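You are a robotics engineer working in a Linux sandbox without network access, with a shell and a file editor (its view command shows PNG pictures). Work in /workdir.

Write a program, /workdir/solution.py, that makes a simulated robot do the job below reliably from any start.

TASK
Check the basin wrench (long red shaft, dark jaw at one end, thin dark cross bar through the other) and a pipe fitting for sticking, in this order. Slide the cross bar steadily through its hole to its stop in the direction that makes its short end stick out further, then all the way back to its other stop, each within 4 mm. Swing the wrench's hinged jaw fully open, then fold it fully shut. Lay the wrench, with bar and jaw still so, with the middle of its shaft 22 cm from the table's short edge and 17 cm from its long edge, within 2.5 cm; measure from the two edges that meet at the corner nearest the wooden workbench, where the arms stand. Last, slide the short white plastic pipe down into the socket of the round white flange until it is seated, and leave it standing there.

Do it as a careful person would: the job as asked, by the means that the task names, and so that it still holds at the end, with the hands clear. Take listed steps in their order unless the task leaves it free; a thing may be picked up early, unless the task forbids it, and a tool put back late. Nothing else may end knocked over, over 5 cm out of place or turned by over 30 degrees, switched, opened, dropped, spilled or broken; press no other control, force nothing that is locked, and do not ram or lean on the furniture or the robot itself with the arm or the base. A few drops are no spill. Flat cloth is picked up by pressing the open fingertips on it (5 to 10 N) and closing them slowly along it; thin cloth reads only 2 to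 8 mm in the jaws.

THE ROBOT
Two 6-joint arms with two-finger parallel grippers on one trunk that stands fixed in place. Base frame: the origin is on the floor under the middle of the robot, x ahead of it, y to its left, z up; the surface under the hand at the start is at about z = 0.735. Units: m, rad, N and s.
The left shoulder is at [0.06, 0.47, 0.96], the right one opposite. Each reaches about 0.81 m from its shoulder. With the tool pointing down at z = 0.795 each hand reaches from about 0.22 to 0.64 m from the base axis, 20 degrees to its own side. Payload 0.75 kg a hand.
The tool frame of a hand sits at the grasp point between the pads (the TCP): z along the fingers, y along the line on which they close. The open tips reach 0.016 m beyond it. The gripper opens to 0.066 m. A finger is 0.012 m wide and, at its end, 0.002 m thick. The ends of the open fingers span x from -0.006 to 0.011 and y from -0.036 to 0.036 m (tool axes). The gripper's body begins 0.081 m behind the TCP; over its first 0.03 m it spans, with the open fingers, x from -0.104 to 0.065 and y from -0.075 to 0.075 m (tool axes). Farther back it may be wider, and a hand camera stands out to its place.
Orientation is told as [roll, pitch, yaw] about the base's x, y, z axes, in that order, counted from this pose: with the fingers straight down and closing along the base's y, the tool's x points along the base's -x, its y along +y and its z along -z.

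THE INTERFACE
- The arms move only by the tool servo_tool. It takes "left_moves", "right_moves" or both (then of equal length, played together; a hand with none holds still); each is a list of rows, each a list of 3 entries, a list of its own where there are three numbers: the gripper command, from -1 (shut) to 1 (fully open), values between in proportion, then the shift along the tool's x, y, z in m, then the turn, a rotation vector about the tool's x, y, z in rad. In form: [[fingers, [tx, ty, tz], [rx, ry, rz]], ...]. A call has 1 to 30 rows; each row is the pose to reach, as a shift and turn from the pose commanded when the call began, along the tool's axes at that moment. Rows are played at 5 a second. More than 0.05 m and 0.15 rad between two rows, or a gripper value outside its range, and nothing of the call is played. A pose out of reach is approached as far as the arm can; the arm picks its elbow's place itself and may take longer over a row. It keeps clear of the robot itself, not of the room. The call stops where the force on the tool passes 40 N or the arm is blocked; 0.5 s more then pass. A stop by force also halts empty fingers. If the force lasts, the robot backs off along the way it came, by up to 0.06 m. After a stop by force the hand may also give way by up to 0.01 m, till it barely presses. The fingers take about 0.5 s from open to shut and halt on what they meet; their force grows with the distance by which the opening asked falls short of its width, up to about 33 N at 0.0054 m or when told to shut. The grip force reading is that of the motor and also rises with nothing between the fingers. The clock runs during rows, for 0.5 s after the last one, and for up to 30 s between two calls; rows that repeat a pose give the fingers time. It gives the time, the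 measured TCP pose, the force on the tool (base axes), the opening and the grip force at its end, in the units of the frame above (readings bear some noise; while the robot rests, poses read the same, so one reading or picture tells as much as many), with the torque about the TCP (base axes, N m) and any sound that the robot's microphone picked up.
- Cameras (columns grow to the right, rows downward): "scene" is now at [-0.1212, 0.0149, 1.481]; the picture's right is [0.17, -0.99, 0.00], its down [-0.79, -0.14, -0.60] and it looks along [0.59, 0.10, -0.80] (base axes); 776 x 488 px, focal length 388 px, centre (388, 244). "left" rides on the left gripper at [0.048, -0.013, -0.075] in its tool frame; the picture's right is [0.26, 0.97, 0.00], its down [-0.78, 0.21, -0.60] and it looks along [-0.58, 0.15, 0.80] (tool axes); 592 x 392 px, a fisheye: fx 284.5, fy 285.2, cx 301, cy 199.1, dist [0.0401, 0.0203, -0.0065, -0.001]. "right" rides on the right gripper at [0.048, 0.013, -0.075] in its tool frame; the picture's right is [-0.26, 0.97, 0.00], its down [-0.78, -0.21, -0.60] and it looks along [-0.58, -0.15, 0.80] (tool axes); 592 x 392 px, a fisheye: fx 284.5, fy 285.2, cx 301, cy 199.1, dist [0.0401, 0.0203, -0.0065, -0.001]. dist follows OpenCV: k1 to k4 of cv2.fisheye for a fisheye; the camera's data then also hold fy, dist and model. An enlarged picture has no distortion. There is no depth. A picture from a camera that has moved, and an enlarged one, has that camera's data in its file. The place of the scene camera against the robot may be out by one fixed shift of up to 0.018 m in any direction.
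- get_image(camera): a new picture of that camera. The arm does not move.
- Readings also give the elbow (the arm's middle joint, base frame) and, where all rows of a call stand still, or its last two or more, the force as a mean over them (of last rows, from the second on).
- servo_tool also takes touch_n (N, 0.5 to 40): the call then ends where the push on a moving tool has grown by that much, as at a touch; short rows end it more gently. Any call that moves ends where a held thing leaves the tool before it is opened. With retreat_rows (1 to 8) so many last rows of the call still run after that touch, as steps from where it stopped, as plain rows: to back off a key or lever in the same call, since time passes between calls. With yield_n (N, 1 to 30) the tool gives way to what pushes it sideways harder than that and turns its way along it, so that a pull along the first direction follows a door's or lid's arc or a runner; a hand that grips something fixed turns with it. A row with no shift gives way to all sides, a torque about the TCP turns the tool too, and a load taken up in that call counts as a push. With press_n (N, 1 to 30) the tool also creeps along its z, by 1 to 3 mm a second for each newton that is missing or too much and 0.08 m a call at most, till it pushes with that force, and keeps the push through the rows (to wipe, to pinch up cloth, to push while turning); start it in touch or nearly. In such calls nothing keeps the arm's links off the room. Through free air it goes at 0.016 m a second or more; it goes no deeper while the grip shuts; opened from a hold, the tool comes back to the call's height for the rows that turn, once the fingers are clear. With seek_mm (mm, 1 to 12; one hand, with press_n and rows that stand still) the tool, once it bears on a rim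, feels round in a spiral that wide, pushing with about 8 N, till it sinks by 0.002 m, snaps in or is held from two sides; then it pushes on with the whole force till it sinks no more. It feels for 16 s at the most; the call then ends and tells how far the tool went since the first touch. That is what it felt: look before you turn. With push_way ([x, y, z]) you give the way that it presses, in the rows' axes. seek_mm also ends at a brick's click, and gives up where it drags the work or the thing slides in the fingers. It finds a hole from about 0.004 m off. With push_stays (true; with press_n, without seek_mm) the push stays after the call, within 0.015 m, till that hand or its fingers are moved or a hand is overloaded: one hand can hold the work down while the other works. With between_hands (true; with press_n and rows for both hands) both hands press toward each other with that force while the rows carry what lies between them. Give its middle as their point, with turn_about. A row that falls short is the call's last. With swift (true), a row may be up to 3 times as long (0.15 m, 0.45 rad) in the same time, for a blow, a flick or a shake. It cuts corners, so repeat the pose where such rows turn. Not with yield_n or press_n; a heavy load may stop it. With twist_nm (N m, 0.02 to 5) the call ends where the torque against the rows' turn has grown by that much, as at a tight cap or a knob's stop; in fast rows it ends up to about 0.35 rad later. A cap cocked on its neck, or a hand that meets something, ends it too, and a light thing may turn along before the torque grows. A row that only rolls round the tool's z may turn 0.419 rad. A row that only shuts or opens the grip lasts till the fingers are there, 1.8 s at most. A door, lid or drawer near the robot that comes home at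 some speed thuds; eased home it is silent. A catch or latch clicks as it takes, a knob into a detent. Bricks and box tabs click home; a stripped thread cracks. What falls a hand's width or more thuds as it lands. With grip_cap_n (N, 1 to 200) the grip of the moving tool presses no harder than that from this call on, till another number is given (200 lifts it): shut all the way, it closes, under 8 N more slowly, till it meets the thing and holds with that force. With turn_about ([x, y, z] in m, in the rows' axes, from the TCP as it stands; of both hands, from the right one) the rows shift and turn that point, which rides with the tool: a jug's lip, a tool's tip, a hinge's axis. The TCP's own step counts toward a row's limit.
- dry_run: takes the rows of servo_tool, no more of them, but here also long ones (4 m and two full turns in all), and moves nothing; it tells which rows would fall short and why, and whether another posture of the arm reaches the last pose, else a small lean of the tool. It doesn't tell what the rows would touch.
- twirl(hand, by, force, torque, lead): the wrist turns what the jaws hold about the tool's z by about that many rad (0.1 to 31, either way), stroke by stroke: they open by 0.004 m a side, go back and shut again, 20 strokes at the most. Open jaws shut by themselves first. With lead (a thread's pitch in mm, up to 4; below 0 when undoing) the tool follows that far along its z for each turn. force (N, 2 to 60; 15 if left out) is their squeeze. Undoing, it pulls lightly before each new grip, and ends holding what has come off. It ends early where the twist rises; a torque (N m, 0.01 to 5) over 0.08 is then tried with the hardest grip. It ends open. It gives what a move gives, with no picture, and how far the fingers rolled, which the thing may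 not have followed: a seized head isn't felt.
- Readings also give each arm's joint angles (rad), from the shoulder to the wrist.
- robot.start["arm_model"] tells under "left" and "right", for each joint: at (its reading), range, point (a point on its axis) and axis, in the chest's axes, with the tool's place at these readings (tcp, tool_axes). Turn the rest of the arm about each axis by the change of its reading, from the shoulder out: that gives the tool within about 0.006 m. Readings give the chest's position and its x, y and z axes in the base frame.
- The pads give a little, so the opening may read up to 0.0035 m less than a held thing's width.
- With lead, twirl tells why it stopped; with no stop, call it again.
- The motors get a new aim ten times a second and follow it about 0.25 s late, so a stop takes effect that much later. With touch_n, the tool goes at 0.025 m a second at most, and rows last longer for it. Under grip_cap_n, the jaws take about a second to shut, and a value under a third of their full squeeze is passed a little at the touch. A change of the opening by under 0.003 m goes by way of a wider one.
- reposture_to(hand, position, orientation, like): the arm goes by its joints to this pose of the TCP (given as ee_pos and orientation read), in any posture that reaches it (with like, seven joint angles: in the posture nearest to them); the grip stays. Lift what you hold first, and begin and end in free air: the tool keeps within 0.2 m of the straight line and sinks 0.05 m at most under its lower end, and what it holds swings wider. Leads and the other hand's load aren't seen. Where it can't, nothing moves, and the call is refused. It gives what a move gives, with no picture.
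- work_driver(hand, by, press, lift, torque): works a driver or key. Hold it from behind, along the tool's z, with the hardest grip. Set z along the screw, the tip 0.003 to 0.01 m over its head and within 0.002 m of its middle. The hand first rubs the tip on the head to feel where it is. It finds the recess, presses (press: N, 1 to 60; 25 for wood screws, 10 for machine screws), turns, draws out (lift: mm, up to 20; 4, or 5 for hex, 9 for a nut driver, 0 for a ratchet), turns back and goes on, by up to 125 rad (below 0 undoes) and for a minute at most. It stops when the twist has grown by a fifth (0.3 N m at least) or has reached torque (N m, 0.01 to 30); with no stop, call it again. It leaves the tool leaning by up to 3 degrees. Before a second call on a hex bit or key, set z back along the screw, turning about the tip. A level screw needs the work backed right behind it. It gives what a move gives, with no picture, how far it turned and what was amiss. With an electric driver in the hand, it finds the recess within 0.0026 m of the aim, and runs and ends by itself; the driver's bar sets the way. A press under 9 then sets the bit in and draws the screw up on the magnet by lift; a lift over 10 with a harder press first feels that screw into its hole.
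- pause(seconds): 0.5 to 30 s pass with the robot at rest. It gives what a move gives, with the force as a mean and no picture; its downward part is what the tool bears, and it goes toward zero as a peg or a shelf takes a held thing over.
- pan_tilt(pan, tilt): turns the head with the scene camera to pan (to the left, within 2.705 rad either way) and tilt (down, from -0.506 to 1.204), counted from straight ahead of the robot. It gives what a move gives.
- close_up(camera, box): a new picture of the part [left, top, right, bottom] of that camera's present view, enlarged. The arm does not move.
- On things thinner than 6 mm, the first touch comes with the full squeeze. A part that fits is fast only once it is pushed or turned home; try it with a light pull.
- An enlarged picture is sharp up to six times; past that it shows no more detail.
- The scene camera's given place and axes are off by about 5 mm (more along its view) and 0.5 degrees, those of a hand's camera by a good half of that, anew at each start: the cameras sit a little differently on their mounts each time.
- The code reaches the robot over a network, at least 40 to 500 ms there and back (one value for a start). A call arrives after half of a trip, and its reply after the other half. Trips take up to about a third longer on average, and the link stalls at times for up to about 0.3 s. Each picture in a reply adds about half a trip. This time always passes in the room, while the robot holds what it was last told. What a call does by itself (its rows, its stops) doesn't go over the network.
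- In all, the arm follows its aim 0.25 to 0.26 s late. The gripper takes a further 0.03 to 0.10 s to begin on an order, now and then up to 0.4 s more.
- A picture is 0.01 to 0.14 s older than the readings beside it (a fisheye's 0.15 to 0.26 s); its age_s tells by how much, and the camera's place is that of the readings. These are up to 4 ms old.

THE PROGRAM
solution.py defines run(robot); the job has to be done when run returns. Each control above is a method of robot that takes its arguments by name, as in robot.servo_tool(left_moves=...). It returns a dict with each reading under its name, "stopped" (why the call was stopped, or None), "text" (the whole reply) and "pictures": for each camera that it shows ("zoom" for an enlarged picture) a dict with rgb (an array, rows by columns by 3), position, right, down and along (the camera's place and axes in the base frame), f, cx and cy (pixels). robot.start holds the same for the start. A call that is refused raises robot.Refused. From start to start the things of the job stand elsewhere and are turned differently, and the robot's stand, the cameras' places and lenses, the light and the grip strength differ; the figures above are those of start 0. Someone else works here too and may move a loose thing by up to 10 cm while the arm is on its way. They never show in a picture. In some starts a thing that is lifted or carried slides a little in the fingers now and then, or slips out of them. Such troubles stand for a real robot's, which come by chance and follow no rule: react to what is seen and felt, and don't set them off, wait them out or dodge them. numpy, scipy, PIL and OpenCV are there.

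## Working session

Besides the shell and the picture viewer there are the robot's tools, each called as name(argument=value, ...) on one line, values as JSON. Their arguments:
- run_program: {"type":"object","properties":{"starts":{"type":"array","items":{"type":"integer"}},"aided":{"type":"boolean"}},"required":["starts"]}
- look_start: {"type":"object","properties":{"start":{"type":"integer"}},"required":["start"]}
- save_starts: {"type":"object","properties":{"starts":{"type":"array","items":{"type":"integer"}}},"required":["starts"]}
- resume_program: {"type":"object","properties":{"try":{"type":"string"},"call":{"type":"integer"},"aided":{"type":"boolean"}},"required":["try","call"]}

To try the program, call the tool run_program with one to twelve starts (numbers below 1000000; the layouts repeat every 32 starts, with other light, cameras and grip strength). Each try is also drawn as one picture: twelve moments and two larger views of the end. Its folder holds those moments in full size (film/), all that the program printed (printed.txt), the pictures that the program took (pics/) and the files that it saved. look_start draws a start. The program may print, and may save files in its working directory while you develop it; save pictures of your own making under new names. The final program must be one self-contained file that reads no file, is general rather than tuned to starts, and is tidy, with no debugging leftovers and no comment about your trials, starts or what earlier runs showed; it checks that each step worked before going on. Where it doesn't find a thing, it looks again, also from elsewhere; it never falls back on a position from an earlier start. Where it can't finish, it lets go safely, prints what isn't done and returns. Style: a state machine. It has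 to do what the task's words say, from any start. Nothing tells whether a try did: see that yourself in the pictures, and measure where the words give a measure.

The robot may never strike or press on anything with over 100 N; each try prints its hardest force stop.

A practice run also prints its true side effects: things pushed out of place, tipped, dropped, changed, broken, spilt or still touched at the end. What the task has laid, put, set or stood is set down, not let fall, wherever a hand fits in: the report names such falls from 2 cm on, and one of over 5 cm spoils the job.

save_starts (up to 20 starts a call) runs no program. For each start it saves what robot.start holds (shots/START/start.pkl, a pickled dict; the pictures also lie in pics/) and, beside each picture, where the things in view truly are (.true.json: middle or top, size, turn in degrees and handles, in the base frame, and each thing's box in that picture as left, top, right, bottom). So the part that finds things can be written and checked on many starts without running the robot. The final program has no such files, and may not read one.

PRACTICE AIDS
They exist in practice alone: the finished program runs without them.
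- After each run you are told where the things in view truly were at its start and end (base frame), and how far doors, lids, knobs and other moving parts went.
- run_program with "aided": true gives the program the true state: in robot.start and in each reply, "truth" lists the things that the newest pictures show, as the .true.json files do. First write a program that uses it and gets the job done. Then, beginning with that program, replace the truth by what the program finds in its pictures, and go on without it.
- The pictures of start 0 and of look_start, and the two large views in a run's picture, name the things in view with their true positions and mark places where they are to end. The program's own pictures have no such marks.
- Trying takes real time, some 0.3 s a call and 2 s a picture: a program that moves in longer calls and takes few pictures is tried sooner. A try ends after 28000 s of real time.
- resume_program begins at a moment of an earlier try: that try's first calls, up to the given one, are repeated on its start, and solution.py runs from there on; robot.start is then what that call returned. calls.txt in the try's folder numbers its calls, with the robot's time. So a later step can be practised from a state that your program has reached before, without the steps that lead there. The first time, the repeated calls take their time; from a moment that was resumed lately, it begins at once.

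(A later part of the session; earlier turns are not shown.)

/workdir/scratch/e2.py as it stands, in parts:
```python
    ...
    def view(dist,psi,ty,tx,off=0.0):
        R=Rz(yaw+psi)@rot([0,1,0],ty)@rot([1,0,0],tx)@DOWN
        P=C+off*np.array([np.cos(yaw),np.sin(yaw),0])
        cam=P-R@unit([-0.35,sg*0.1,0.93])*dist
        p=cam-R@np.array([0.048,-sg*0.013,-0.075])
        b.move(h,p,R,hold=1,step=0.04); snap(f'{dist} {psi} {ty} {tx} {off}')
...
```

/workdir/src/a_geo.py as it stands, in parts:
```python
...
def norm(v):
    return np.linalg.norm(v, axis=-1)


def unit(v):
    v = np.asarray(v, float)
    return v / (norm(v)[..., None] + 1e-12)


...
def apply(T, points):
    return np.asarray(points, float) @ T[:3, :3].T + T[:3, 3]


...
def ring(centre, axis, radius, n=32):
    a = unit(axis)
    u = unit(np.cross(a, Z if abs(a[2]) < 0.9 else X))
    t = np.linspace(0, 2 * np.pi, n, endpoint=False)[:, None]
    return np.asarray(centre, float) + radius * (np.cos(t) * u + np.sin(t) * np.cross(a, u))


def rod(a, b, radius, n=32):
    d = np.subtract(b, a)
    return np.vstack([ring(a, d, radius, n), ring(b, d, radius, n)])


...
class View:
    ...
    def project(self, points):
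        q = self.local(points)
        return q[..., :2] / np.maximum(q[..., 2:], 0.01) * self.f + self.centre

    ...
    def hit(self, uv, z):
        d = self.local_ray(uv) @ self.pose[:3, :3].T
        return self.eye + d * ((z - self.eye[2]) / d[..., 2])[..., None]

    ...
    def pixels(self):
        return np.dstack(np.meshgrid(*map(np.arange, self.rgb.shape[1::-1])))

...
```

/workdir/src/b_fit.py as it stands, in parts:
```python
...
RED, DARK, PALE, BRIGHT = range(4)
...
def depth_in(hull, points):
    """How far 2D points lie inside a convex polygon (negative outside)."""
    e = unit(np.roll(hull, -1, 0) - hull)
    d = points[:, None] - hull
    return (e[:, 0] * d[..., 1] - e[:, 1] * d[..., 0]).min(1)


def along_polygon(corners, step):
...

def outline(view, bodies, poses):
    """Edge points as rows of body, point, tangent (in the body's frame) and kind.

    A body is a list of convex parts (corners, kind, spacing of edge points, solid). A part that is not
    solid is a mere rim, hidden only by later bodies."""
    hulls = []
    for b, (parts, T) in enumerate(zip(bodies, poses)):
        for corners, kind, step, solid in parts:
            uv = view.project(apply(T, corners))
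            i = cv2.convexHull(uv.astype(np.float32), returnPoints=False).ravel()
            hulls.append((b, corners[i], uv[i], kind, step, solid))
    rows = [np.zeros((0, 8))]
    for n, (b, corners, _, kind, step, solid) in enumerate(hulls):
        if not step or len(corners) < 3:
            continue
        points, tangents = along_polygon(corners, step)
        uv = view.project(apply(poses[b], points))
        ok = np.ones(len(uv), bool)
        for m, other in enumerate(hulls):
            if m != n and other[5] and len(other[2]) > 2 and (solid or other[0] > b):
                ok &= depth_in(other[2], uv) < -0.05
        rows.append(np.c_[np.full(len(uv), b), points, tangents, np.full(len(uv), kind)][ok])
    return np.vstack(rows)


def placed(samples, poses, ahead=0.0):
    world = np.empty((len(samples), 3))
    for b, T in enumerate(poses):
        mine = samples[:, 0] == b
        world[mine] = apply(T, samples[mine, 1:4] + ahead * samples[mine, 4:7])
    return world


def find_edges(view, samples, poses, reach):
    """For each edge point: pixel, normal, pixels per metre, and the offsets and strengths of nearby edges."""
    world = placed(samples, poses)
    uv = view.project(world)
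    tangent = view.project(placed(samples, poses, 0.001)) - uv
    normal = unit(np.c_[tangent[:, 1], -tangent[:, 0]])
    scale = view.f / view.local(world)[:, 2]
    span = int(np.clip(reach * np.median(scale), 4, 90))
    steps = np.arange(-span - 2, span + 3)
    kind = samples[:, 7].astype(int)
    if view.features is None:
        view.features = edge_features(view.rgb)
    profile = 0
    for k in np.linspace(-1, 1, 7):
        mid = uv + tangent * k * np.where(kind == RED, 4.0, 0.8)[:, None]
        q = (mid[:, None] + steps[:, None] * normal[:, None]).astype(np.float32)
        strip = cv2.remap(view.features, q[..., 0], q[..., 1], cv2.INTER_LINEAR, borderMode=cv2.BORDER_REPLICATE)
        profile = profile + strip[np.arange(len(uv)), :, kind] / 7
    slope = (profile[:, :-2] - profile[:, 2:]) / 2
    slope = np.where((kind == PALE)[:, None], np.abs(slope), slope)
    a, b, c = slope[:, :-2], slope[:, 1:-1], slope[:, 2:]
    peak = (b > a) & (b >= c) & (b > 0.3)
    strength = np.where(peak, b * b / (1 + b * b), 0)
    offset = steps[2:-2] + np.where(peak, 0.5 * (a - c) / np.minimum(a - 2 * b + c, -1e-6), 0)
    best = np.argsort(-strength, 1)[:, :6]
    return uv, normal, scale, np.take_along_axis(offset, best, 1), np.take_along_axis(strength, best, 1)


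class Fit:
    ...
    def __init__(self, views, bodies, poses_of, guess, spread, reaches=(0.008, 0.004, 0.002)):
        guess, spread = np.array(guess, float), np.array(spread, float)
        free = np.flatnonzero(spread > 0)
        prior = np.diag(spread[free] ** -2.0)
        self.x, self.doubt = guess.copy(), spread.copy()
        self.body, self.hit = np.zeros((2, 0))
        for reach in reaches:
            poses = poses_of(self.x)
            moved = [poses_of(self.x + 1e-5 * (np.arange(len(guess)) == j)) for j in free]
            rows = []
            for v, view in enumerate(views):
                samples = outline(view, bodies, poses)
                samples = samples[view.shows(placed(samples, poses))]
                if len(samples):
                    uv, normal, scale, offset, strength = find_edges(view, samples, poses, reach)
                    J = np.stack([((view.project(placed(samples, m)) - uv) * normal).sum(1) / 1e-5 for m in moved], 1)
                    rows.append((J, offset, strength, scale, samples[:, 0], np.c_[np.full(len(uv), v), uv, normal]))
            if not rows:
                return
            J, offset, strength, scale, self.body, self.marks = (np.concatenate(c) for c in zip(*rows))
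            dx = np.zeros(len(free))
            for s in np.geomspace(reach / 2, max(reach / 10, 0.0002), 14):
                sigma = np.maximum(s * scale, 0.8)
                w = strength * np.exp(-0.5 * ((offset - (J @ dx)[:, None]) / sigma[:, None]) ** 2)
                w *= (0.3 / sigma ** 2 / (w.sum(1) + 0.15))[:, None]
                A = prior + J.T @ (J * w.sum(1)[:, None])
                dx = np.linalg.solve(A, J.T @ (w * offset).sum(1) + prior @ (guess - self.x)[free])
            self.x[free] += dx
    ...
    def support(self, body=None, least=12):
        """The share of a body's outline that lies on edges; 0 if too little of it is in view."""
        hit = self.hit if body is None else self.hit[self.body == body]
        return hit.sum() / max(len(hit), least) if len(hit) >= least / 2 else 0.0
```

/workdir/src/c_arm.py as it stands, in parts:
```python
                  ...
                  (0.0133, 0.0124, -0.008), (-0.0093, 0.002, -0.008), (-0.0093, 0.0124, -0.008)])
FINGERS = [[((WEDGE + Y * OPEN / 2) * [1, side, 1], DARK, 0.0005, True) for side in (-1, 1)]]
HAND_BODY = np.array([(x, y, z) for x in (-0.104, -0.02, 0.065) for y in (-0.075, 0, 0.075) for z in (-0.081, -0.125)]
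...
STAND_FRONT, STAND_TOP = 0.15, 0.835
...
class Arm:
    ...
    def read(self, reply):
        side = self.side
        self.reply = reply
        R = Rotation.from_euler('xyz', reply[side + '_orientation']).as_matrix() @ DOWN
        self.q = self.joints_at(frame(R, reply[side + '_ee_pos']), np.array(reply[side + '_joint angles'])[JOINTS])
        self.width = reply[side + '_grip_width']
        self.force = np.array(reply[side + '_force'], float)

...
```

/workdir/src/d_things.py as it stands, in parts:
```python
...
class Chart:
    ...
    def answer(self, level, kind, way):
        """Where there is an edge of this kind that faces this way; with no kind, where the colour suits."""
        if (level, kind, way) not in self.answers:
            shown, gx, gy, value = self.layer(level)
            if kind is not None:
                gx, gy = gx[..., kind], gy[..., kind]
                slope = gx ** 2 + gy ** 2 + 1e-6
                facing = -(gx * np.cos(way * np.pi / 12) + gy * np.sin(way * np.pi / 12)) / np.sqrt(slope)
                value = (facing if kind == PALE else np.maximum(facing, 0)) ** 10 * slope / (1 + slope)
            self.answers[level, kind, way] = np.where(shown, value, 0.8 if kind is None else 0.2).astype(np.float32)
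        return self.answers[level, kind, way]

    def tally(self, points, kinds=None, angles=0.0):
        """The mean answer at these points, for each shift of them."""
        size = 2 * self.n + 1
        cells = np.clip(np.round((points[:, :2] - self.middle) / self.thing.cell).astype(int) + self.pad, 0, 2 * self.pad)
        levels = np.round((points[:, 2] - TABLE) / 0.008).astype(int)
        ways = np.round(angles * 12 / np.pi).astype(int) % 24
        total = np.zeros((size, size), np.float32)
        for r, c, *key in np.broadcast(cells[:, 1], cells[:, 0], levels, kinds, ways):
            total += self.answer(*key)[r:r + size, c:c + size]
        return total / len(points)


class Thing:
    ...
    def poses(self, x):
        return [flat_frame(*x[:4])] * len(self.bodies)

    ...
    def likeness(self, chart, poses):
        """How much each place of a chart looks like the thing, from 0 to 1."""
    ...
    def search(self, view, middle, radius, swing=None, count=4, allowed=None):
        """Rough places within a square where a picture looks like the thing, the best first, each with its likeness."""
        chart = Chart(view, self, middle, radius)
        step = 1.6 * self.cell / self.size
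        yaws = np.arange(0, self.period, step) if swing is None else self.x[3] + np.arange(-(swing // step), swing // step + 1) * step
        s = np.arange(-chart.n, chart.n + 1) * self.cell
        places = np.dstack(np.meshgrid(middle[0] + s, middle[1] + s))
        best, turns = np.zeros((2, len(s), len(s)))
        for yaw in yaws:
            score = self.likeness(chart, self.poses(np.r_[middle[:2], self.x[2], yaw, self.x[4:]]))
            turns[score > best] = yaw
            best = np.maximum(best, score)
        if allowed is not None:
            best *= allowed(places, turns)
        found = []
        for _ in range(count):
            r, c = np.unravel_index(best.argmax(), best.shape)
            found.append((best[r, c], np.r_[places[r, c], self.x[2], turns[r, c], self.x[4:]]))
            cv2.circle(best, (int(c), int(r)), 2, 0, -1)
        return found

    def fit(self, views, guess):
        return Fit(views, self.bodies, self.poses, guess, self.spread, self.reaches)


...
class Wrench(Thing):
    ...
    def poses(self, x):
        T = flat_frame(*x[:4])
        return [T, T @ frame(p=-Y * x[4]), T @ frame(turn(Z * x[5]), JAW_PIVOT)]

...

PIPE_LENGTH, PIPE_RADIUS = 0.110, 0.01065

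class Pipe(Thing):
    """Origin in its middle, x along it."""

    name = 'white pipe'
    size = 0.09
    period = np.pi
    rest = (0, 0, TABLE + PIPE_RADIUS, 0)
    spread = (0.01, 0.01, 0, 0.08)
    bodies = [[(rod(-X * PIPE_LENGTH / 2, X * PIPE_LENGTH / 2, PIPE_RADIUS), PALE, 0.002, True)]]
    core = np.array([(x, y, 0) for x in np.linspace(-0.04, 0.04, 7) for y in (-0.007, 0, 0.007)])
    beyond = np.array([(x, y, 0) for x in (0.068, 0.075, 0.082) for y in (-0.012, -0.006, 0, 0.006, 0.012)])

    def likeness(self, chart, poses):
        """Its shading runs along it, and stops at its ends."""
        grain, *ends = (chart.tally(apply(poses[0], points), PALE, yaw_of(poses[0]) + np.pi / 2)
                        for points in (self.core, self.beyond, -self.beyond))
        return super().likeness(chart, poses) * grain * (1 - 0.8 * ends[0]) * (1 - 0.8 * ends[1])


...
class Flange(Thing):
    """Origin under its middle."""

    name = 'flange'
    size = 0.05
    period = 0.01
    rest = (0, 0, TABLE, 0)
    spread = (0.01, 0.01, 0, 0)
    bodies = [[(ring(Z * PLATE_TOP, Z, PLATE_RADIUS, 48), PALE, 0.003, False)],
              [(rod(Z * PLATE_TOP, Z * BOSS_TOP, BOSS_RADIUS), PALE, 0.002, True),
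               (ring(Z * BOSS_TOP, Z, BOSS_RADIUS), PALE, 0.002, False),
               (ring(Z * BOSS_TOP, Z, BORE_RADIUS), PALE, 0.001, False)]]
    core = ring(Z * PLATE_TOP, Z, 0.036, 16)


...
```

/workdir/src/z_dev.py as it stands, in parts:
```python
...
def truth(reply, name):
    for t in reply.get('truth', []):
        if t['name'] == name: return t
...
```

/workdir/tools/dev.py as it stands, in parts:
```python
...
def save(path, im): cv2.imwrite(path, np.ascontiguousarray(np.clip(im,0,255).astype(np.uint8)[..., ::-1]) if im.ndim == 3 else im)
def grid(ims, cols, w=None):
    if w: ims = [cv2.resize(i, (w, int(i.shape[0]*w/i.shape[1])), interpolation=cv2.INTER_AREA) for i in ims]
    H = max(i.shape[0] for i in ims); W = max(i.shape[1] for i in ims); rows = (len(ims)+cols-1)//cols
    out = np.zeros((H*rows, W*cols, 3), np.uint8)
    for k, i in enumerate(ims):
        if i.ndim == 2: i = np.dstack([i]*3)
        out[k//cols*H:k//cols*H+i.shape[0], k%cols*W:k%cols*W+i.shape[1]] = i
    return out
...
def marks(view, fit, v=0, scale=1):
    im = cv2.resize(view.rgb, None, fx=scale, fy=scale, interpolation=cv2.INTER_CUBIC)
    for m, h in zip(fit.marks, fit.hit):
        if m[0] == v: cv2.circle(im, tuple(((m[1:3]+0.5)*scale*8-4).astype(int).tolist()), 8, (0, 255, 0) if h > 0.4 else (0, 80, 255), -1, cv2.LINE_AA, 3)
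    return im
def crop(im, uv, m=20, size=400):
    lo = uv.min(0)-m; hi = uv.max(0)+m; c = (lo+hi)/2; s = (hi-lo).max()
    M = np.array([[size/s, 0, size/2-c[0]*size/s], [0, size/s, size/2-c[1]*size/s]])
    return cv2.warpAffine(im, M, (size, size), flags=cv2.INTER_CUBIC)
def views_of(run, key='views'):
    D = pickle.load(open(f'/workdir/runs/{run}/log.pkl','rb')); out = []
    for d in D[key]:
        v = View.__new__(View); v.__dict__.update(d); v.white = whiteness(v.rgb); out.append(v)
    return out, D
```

View /workdir/scratch/a.png

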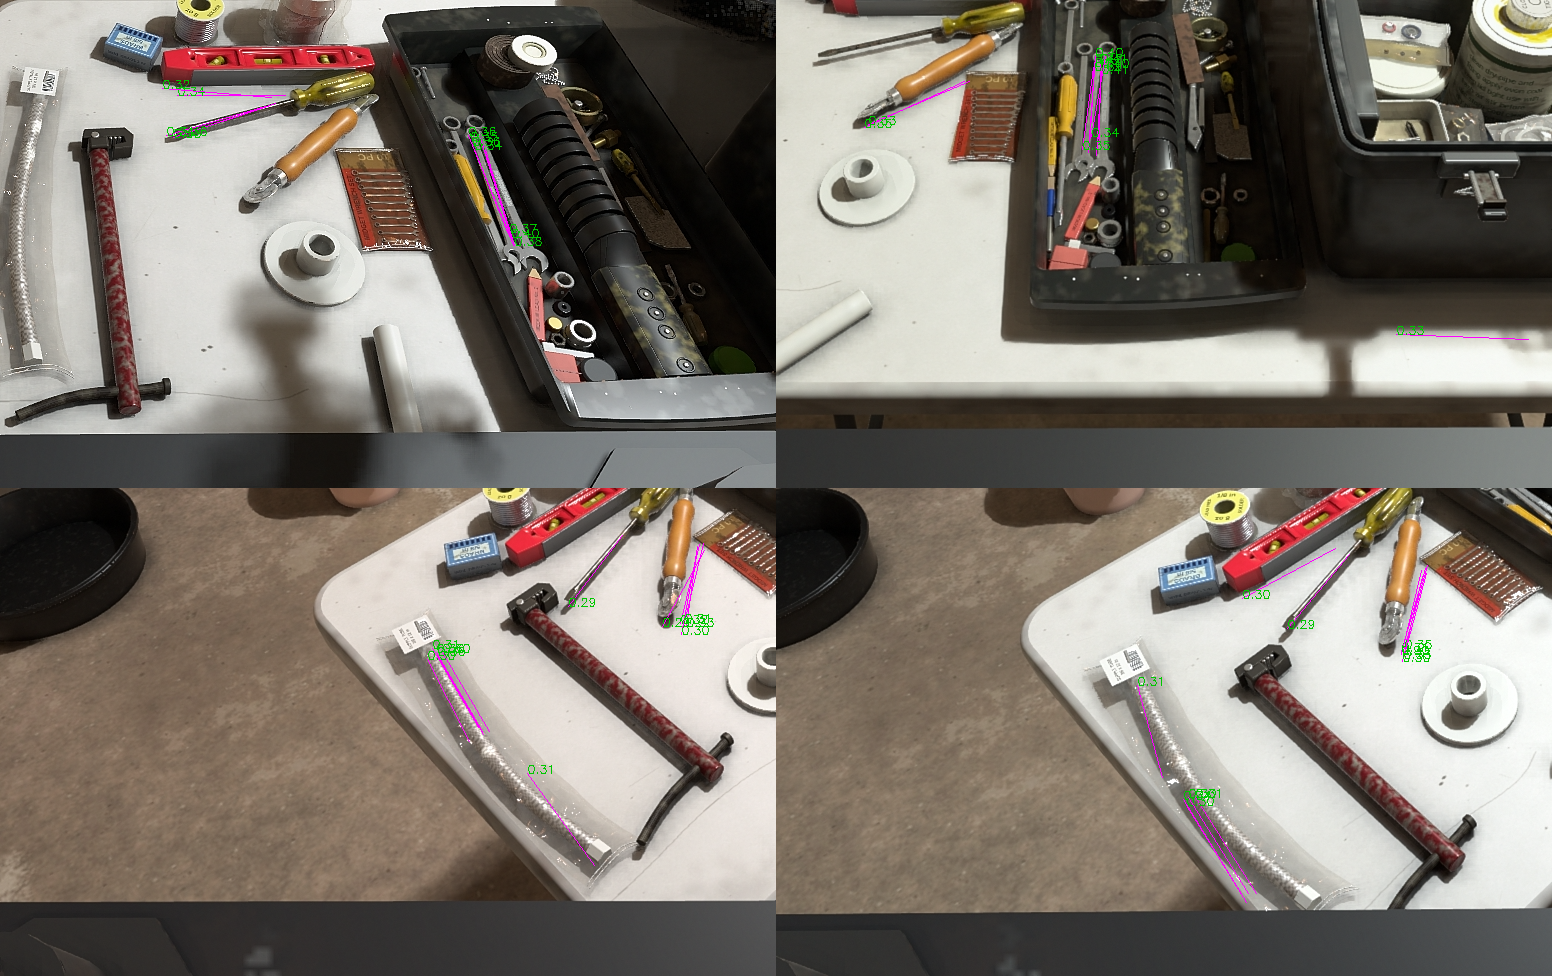

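```bash
cd /workdir; python3 - <<'EOF'
s=open('src/b_fit.py').read()
old=s[s.index("    slope = (profile[:, :-2]"):s.index("    a, b, c = slope")]
new='''    slope = (profile[:, :-2] - profile[:, 2:]) / 2
    sharp = slope - cv2.filter2D(slope, -1, np.array([[0.5, 0, 0, 0, 0, 0, 0, 0, 0.5]]), borderType=cv2.BORDER_REPLICATE)
    slope = np.where((kind == PALE)[:, None], np.clip(sharp * np.sign(slope), 0, 2 * np.abs(slope)), slope)[:, 3:-3]
'''
s=s.replace(old,new).replace("steps = np.arange(-span - 2, span + 3)","steps = np.arange(-span - 5, span + 6)").replace("steps[2:-2]","steps[5:-5]")
s=s.replace("rows.append((J, offset, strength, scale, samples[:, 0], np.c_","rows.append((J, offset, strength, scale, samples, np.c_").replace("scale, self.body, self.marks =","scale, self.samples, self.marks =")
s=s.replace("self.body, self.hit = np.zeros((2, 0))","self.samples, self.hit = np.zeros((0, 8)), np.zeros(0)").replace("self.hit[self.body == body]","self.hit[self.samples[:, 0] == body]")
open('src/b_fit.py','w').write(s)
s=open('src/d_things.py').read()
s=s.replace('''np.where(shown, value, 0.8 if kind is None else 0.2).astype(np.float32)''','''np.dstack([value * shown, shown]).astype(np.float32)''')
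s=s.replace('''        total = np.zeros((size, size), np.float32)
''','''        total = np.zeros((size, size, 2), np.float32)
''').replace('''        return total / len(points)
''','''        return total[..., 0] / np.maximum(total[..., 1], least * len(points))
''').replace("def tally(self, points, kinds=None, angles=0.0):","def tally(self, points, kinds=None, angles=0.0, least=0.55):").replace('''"""The mean answer at these points, for each shift of them."""''','''"""The mean answer at these points, for each shift of them; it fades where too few of them are in view."""''')
s=s.replace('''        return super().likeness(chart, poses) * grain''','''        return super().likeness(chart, poses) * chart.tally(apply(poses[0], self.halo)) * grain''')
s=s.replace('''    beyond = np.array(''','''    halo = np.array([(x, y, 0) for x in np.linspace(-0.05, 0.05, 6) for y in (-0.03, -0.02, 0.02, 0.03)])
    beyond = np.array(''')
s=s.replace("cv2.circle(best, (int(c), int(r)), 2, 0, -1)","cv2.circle(best, (int(c), int(r)), 2 if radius < 0.05 else 6, 0, -1)")
open('src/d_things.py','w').write(s)
EOF
cat > scratch/s2.py <<'EOF'
import sys; sys.path.insert(0,'tools'); from dev import *
def sides(f):
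    S=f.samples; e=np.abs(S[:,1])>0.0549
    return [round(float(f.hit[m].mean()),2) if m.sum()>2 else None for m in (~e&(S[:,2]>0),~e&(S[:,2]<0),e&(S[:,1]>0),e&(S[:,1]<0))]
for s in (33,37,60,50,54,42):
    V,D=views_of(f'018_start{s}','views_scene'); print('start',s)
    for v in V: v.blind=v.hit(v.pixels(),STAND_TOP)[...,0]<STAND_FRONT+0.02
    for th,name in ((Pipe(),'white pipe stub'),(Flange(),'socket flange')):
        tr=truth({'truth':D['truth']},name); t=time.time(); res=[]
        for v,y in zip(V[1:4],(-0.3,0,0.3)):
            for k,(l,x) in enumerate(th.search(v,np.array([0.43,y]),0.25,count=5)):
                f=th.fit([v],x); res.append((l*f.support(),f,y,k,l))
        res.sort(key=lambda r:-r[0]); good=lambda f: norm(f.x[:2]-tr['centre'][:2])<0.06
        fmt=lambda r:(((r[1].x[:2]-tr['centre'][:2])*1000).round().tolist(),round(float(np.degrees(r[1].x[3])-tr['yaw'])%180,1),round(float(r[1].support()),2),round(float(r[4]),2),r[3],sides(r[1]) if 'pipe' in name else '')
        print(' ',name[:6],'GOOD',[fmt(r) for r in res if good(r[1])][:2],'\n         BAD',[fmt(r) for r in res if not good(r[1])][:2])
EOF
python3 scratch/s2.py
```

```text
start 33
  white  GOOD [([-4.0, 19.0], 1.1, 0.91, 0.53, 0, [1.0, 0.87, 0.89, 0.81]), ([-4.0, 19.0], 1.1, 0.86, 0.55, 0, [1.0, 0.77, None, 0.67])] 
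         BAD [([-99.0, 337.0], 133.7, 0.66, 0.3, 2, [0.74, 0.61, 0.58, 0.67]), ([27.0, 427.0], 123.1, 0.59, 0.29, 4, [0.79, 0.37, 0.79, 0.5])]
  socket GOOD [([-5.0, 18.0], 17.0, 0.92, 0.67, 0, ''), ([-5.0, 18.0], 17.0, 0.9, 0.67, 0, '')] 
         BAD [([41.0, -459.0], 17.0, 0.56, 0.37, 1, ''), ([166.0, -462.0], 17.0, 0.59, 0.32, 4, '')]
start 37
  white  GOOD [([-15.0, 13.0], 0.6, 0.95, 0.42, 2, [0.9, 1.0, None, 0.95])] 
         BAD [([398.0, 791.0], 7.9, 0.72, 0.37, 2, [0.89, 0.56, None, 0.75]), ([2.0, 639.0], 6.2, 0.56, 0.38, 1, [0.56, 0.5, 0.75, None])]
  socket GOOD [([-15.0, 14.0], 90.0, 0.73, 0.6, 0, ''), ([-36.0, 37.0], 90.0, 0.36, 0.5, 1, '')] 
         BAD [([179.0, 255.0], 90.0, 0.63, 0.38, 3, ''), ([-108.0, 548.0], 90.0, 0.56, 0.41, 0, '')]
start 60
  white  GOOD [([-13.0, -4.0], 0.2, 0.92, 0.52, 2, [0.96, 0.94, 0.93, 0.65]), ([-20.0, -11.0], 179.9, 0.26, 0.52, 1, [0.22, 0.17, 0.76, 0.18])] 
         BAD [([321.0, 15.0], 157.1, 0.61, 0.53, 0, [0.35, 0.97, 0.35, 0.57]), ([338.0, 5.0], 156.1, 0.64, 0.49, 3, [1.0, 0.42, 0.45, 0.37])]
  socket GOOD [([-14.0, -2.0], 166.0, 0.9, 0.64, 0, ''), ([-40.0, 5.0], 166.0, 0.35, 0.41, 1, '')] 
         BAD [([203.0, -685.0], 166.0, 0.61, 0.49, 0, ''), ([162.0, -539.0], 166.0, 0.53, 0.46, 1, '')]
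start 50
  white  GOOD [([-14.0, 15.0], 0.7, 0.82, 0.52, 0, [0.98, 0.89, 0.3, 0.58]), ([-13.0, 15.0], 0.7, 0.81, 0.5, 0, [0.99, 0.86, 0.3, 0.58])] 
         BAD [([-104.0, 279.0], 47.3, 0.62, 0.31, 2, [0.76, 0.62, 0.48, 0.29]), ([29.0, 423.0], 24.1, 0.59, 0.3, 3, [0.65, 0.41, 0.75, 0.82])]
  socket GOOD [([-7.0, 12.0], 47.0, 0.87, 0.67, 0, ''), ([-40.0, 19.0], 47.0, 0.31, 0.52, 1, '')] 
         BAD [([-20.0, -379.0], 47.0, 0.59, 0.39, 1, ''), ([-19.0, 392.0], 47.0, 0.62, 0.37, 2, '')]
start 54
  white  GOOD [([-5.0, -5.0], 179.1, 0.88, 0.65, 0, [1.0, 0.95, 0.94, 0.22]), ([-5.0, -5.0], 179.2, 0.86, 0.63, 0, [1.0, 0.91, 0.86, 0.23])] 
         BAD [([-98.0, 370.0], 162.8, 0.74, 0.35, 1, [0.84, 0.64, 0.87, 0.58]), ([-225.0, 232.0], 177.4, 0.69, 0.33, 2, [0.69, 0.83, 0.31, 0.65])]
  socket GOOD [([-3.0, -4.0], 137.0, 0.87, 0.65, 0, ''), ([-22.0, -3.0], 137.0, 0.46, 0.42, 2, '')] 
         BAD [([82.0, 343.0], 137.0, 0.62, 0.38, 1, ''), ([78.0, -427.0], 137.0, 0.59, 0.37, 1, '')]
start 42
  white  GOOD [([0.0, 6.0], 0.0, 0.81, 0.42, 0, [0.96, 0.74, 0.53, 0.84]), ([1.0, 1.0], 0.6, 0.78, 0.41, 0, [0.87, 0.91, 0.5, 0.35])] 
         BAD [([122.0, 352.0], 66.6, 0.64, 0.36, 0, [0.82, 0.31, 0.83, 0.95]), ([380.0, -396.0], 170.0, 0.6, 0.34, 2, [1.0, 0.0, 0.59, None])]
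  socket GOOD [([-2.0, 5.0], 164.0, 0.73, 0.64, 0, ''), ([-24.0, 6.0], 164.0, 0.44, 0.41, 2, '')] 
         BAD [([23.0, 345.0], 164.0, 0.59, 0.39, 0, ''), ([22.0, -424.0], 164.0, 0.57, 0.37, 1, '')]
```

```bash
cd /workdir; python3 - <<'EOF'
s=open('src/b_fit.py').read()
i=s.index('def outline('); j=s.index('def placed(')
s=s[:i]+'''def outline(view, bodies, poses):
    """Edge points as rows of body, point, tangent (in the body's frame) and kind.

    A body is a list of convex parts: corners, kind, spacing of edge points and, for a mere rim, the way it faces.
    Solid parts hide each other; a rim is hidden by later bodies alone."""
    hulls = []
    for b, (parts, T) in enumerate(zip(bodies, poses)):
        for corners, kind, step, *facing in parts:
            world = apply(T, corners)
            if facing and unit(view.eye - world[0]) @ T[:3, :3] @ facing[0] < 0.15:
                continue
            uv = view.project(world)
            i = cv2.convexHull(uv.astype(np.float32), returnPoints=False).ravel()
            if len(i) > 2:
                hulls.append((b, corners[i], uv[i], kind, step, not facing))
    rows = [np.zeros((0, 8))]
    for n, (b, corners, _, kind, step, solid) in enumerate(hulls):
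        points, tangents = along_polygon(corners, step)
        uv = view.project(apply(poses[b], points))
        ok = np.ones(len(uv), bool)
        for m, other in enumerate(hulls):
            if m != n and other[5] and (solid or other[0] > b):
                ok &= depth_in(other[2], uv) < -0.05
        rows.append(np.c_[np.full(len(uv), b), points, tangents, np.full(len(uv), kind)][ok])
    return np.vstack(rows)


'''+s[j:]
open('src/b_fit.py','w').write(s)
s=open('src/d_things.py').read()
s=s.replace(", True)",")").replace(", False)",", Z)")
s=s.replace("""    bodies = [[(rod(-X * PIPE_LENGTH / 2, X * PIPE_LENGTH / 2, PIPE_RADIUS), PALE, 0.002)]]
""","""    bodies = [[(rod(-X * PIPE_LENGTH / 2, X * PIPE_LENGTH / 2, PIPE_RADIUS), PALE, 0.002)]
              + [(ring(way * PIPE_LENGTH / 2, X, radius), PALE, 0.0015, way) for way in (X, -X) for radius in (PIPE_RADIUS, PIPE_BORE)]]
""").replace("PIPE_LENGTH, PIPE_RADIUS = 0.110, 0.01065","PIPE_LENGTH, PIPE_RADIUS, PIPE_BORE = 0.110, 0.01065, 0.0079")
open('src/d_things.py','w').write(s)
s=open('src/c_arm.py').read()
s=s.replace("DARK, 0.0005, True)","DARK, 0.0005)")
open('src/c_arm.py','w').write(s)
EOF
cat > scratch/v6.py <<'EOF'
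import sys; sys.path.insert(0,'tools'); from dev import *
ims=[]
for s in (33,37,60,50,54,42):
  for key,k in (('views_scene',5),('views',-1),('views',1)):
    V,D=views_of(f'018_start{s}',key); v=V[k]; tr=truth({'truth':D['truth']},'white pipe stub'); th=Pipe(); th.x[:2]=tr['centre'][:2]; th.x[3]=np.radians(tr['yaw'])
    if key=='views_scene': v.blind=v.hit(v.pixels(),STAND_TOP)[...,0]<STAND_FRONT+0.02
    fs=[(th.fit([v],x),l) for l,x in th.search(v,th.x,0.03,0.1,count=6)]
    f,l=max(fs,key=lambda f:f[0].support()); print(s,key,k,((f.x-th.x)*1000).round(1),round(f.support(),2),round(l,2),len(f.hit),[round(float(g.support()),2) for g,_ in fs])
    ims.append(crop(marks(v,f,0,2),f.marks[:,1:3]*2,20,320) if len(f.hit) else np.zeros((320,320,3),np.uint8))
save('scratch/a.png', grid(ims,6))
EOF
python3 scratch/v6.py
```

```text
33 views_scene 5 [-3.8 17.2  0.  16.5] 0.89 0.51 143 [0.89, 0.89, 0.78, 0.89, 0.89, 0.74]
33 views -1 [ -4.9  -8.9   0.  -10.1] 0.83 0.41 175 [0.83, 0.83, 0.56, 0.83, 0.83, 0.83]
33 views 1 [ -4.3  -8.7   0.  -17.1] 0.79 0.47 166 [0.79, 0.79, 0.79, 0.51, 0.52, 0.79]
37 views_scene 5 [-14.9  12.6   0.   10.4] 0.96 0.38 100 [0.96, 0.96, 0.96, 0.73, 0.7, 0.78]
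37 views -1 [ -4.9 -23.5   0.   35.7] 0.81 0.63 143 [0.78, 0.79, 0.72, 0.81, 0.49, 0.79]
37 views 1 [-30.  -30.    0.   69.8] 0.0 0.0 0 [0.0, 0.0, 0.0, 0.0, 0.0, 0.0]
60 views_scene 5 [-11.   -3.7   0.    3.1] 0.74 0.5 143 [0.73, 0.28, 0.72, 0.73, 0.74, 0.28]
60 views -1 [19.4 15.3  0.  -6.1] 0.79 0.71 106 [0.79, 0.69, 0.78, 0.5, 0.63, 0.78]
60 views 1 [-30.  -30.    0.  855.2] 0.0 0.0 0 [0.0, 0.0, 0.0, 0.0, 0.0, 0.0]
50 views_scene 5 [-3.7 11.1  0.  12.2] 0.86 0.42 221 [0.86, 0.36, 0.65, 0.65, 0.86, 0.73]
50 views -1 [-3.5  2.3  0.   8.8] 0.88 0.47 125 [0.88, 0.88, 0.68, 0.81, 0.8, 0.63]
50 views 1 [ 2.8 30.5  0.   0.9] 0.19 0.01 70 [0.19, 0.11, 0.06, 0.13, 0.12, 0.15]
54 views_scene 5 [ -3.5  -3.    0.  -14. ] 0.82 0.56 221 [0.82, 0.82, 0.48, 0.82, 0.75, 0.69]
54 views -1 [-15.4   8.    0.    4.1] 0.93 0.45 134 [0.92, 0.92, 0.93, 0.82, 0.74, 0.91]
54 views 1 [ -30.   -30.     0.  -890.1] 0.0 0.0 0 [0.0, 0.0, 0.0, 0.0, 0.0, 0.0]
42 views_scene 5 [1.7 3.  0.  8.1] 0.8 0.37 221 [0.8, 0.59, 0.8, 0.56, 0.59, 0.8]
42 views -1 [  8.4  29.3   0.  -24.6] 0.4 0.64 81 [0.4, 0.16, 0.4, 0.16, 0.23, 0.14]
42 views 1 [-30.  -30.    0.  610.9] 0.0 0.0 0 [0.0, 0.0, 0.0, 0.0, 0.0, 0.0]
```

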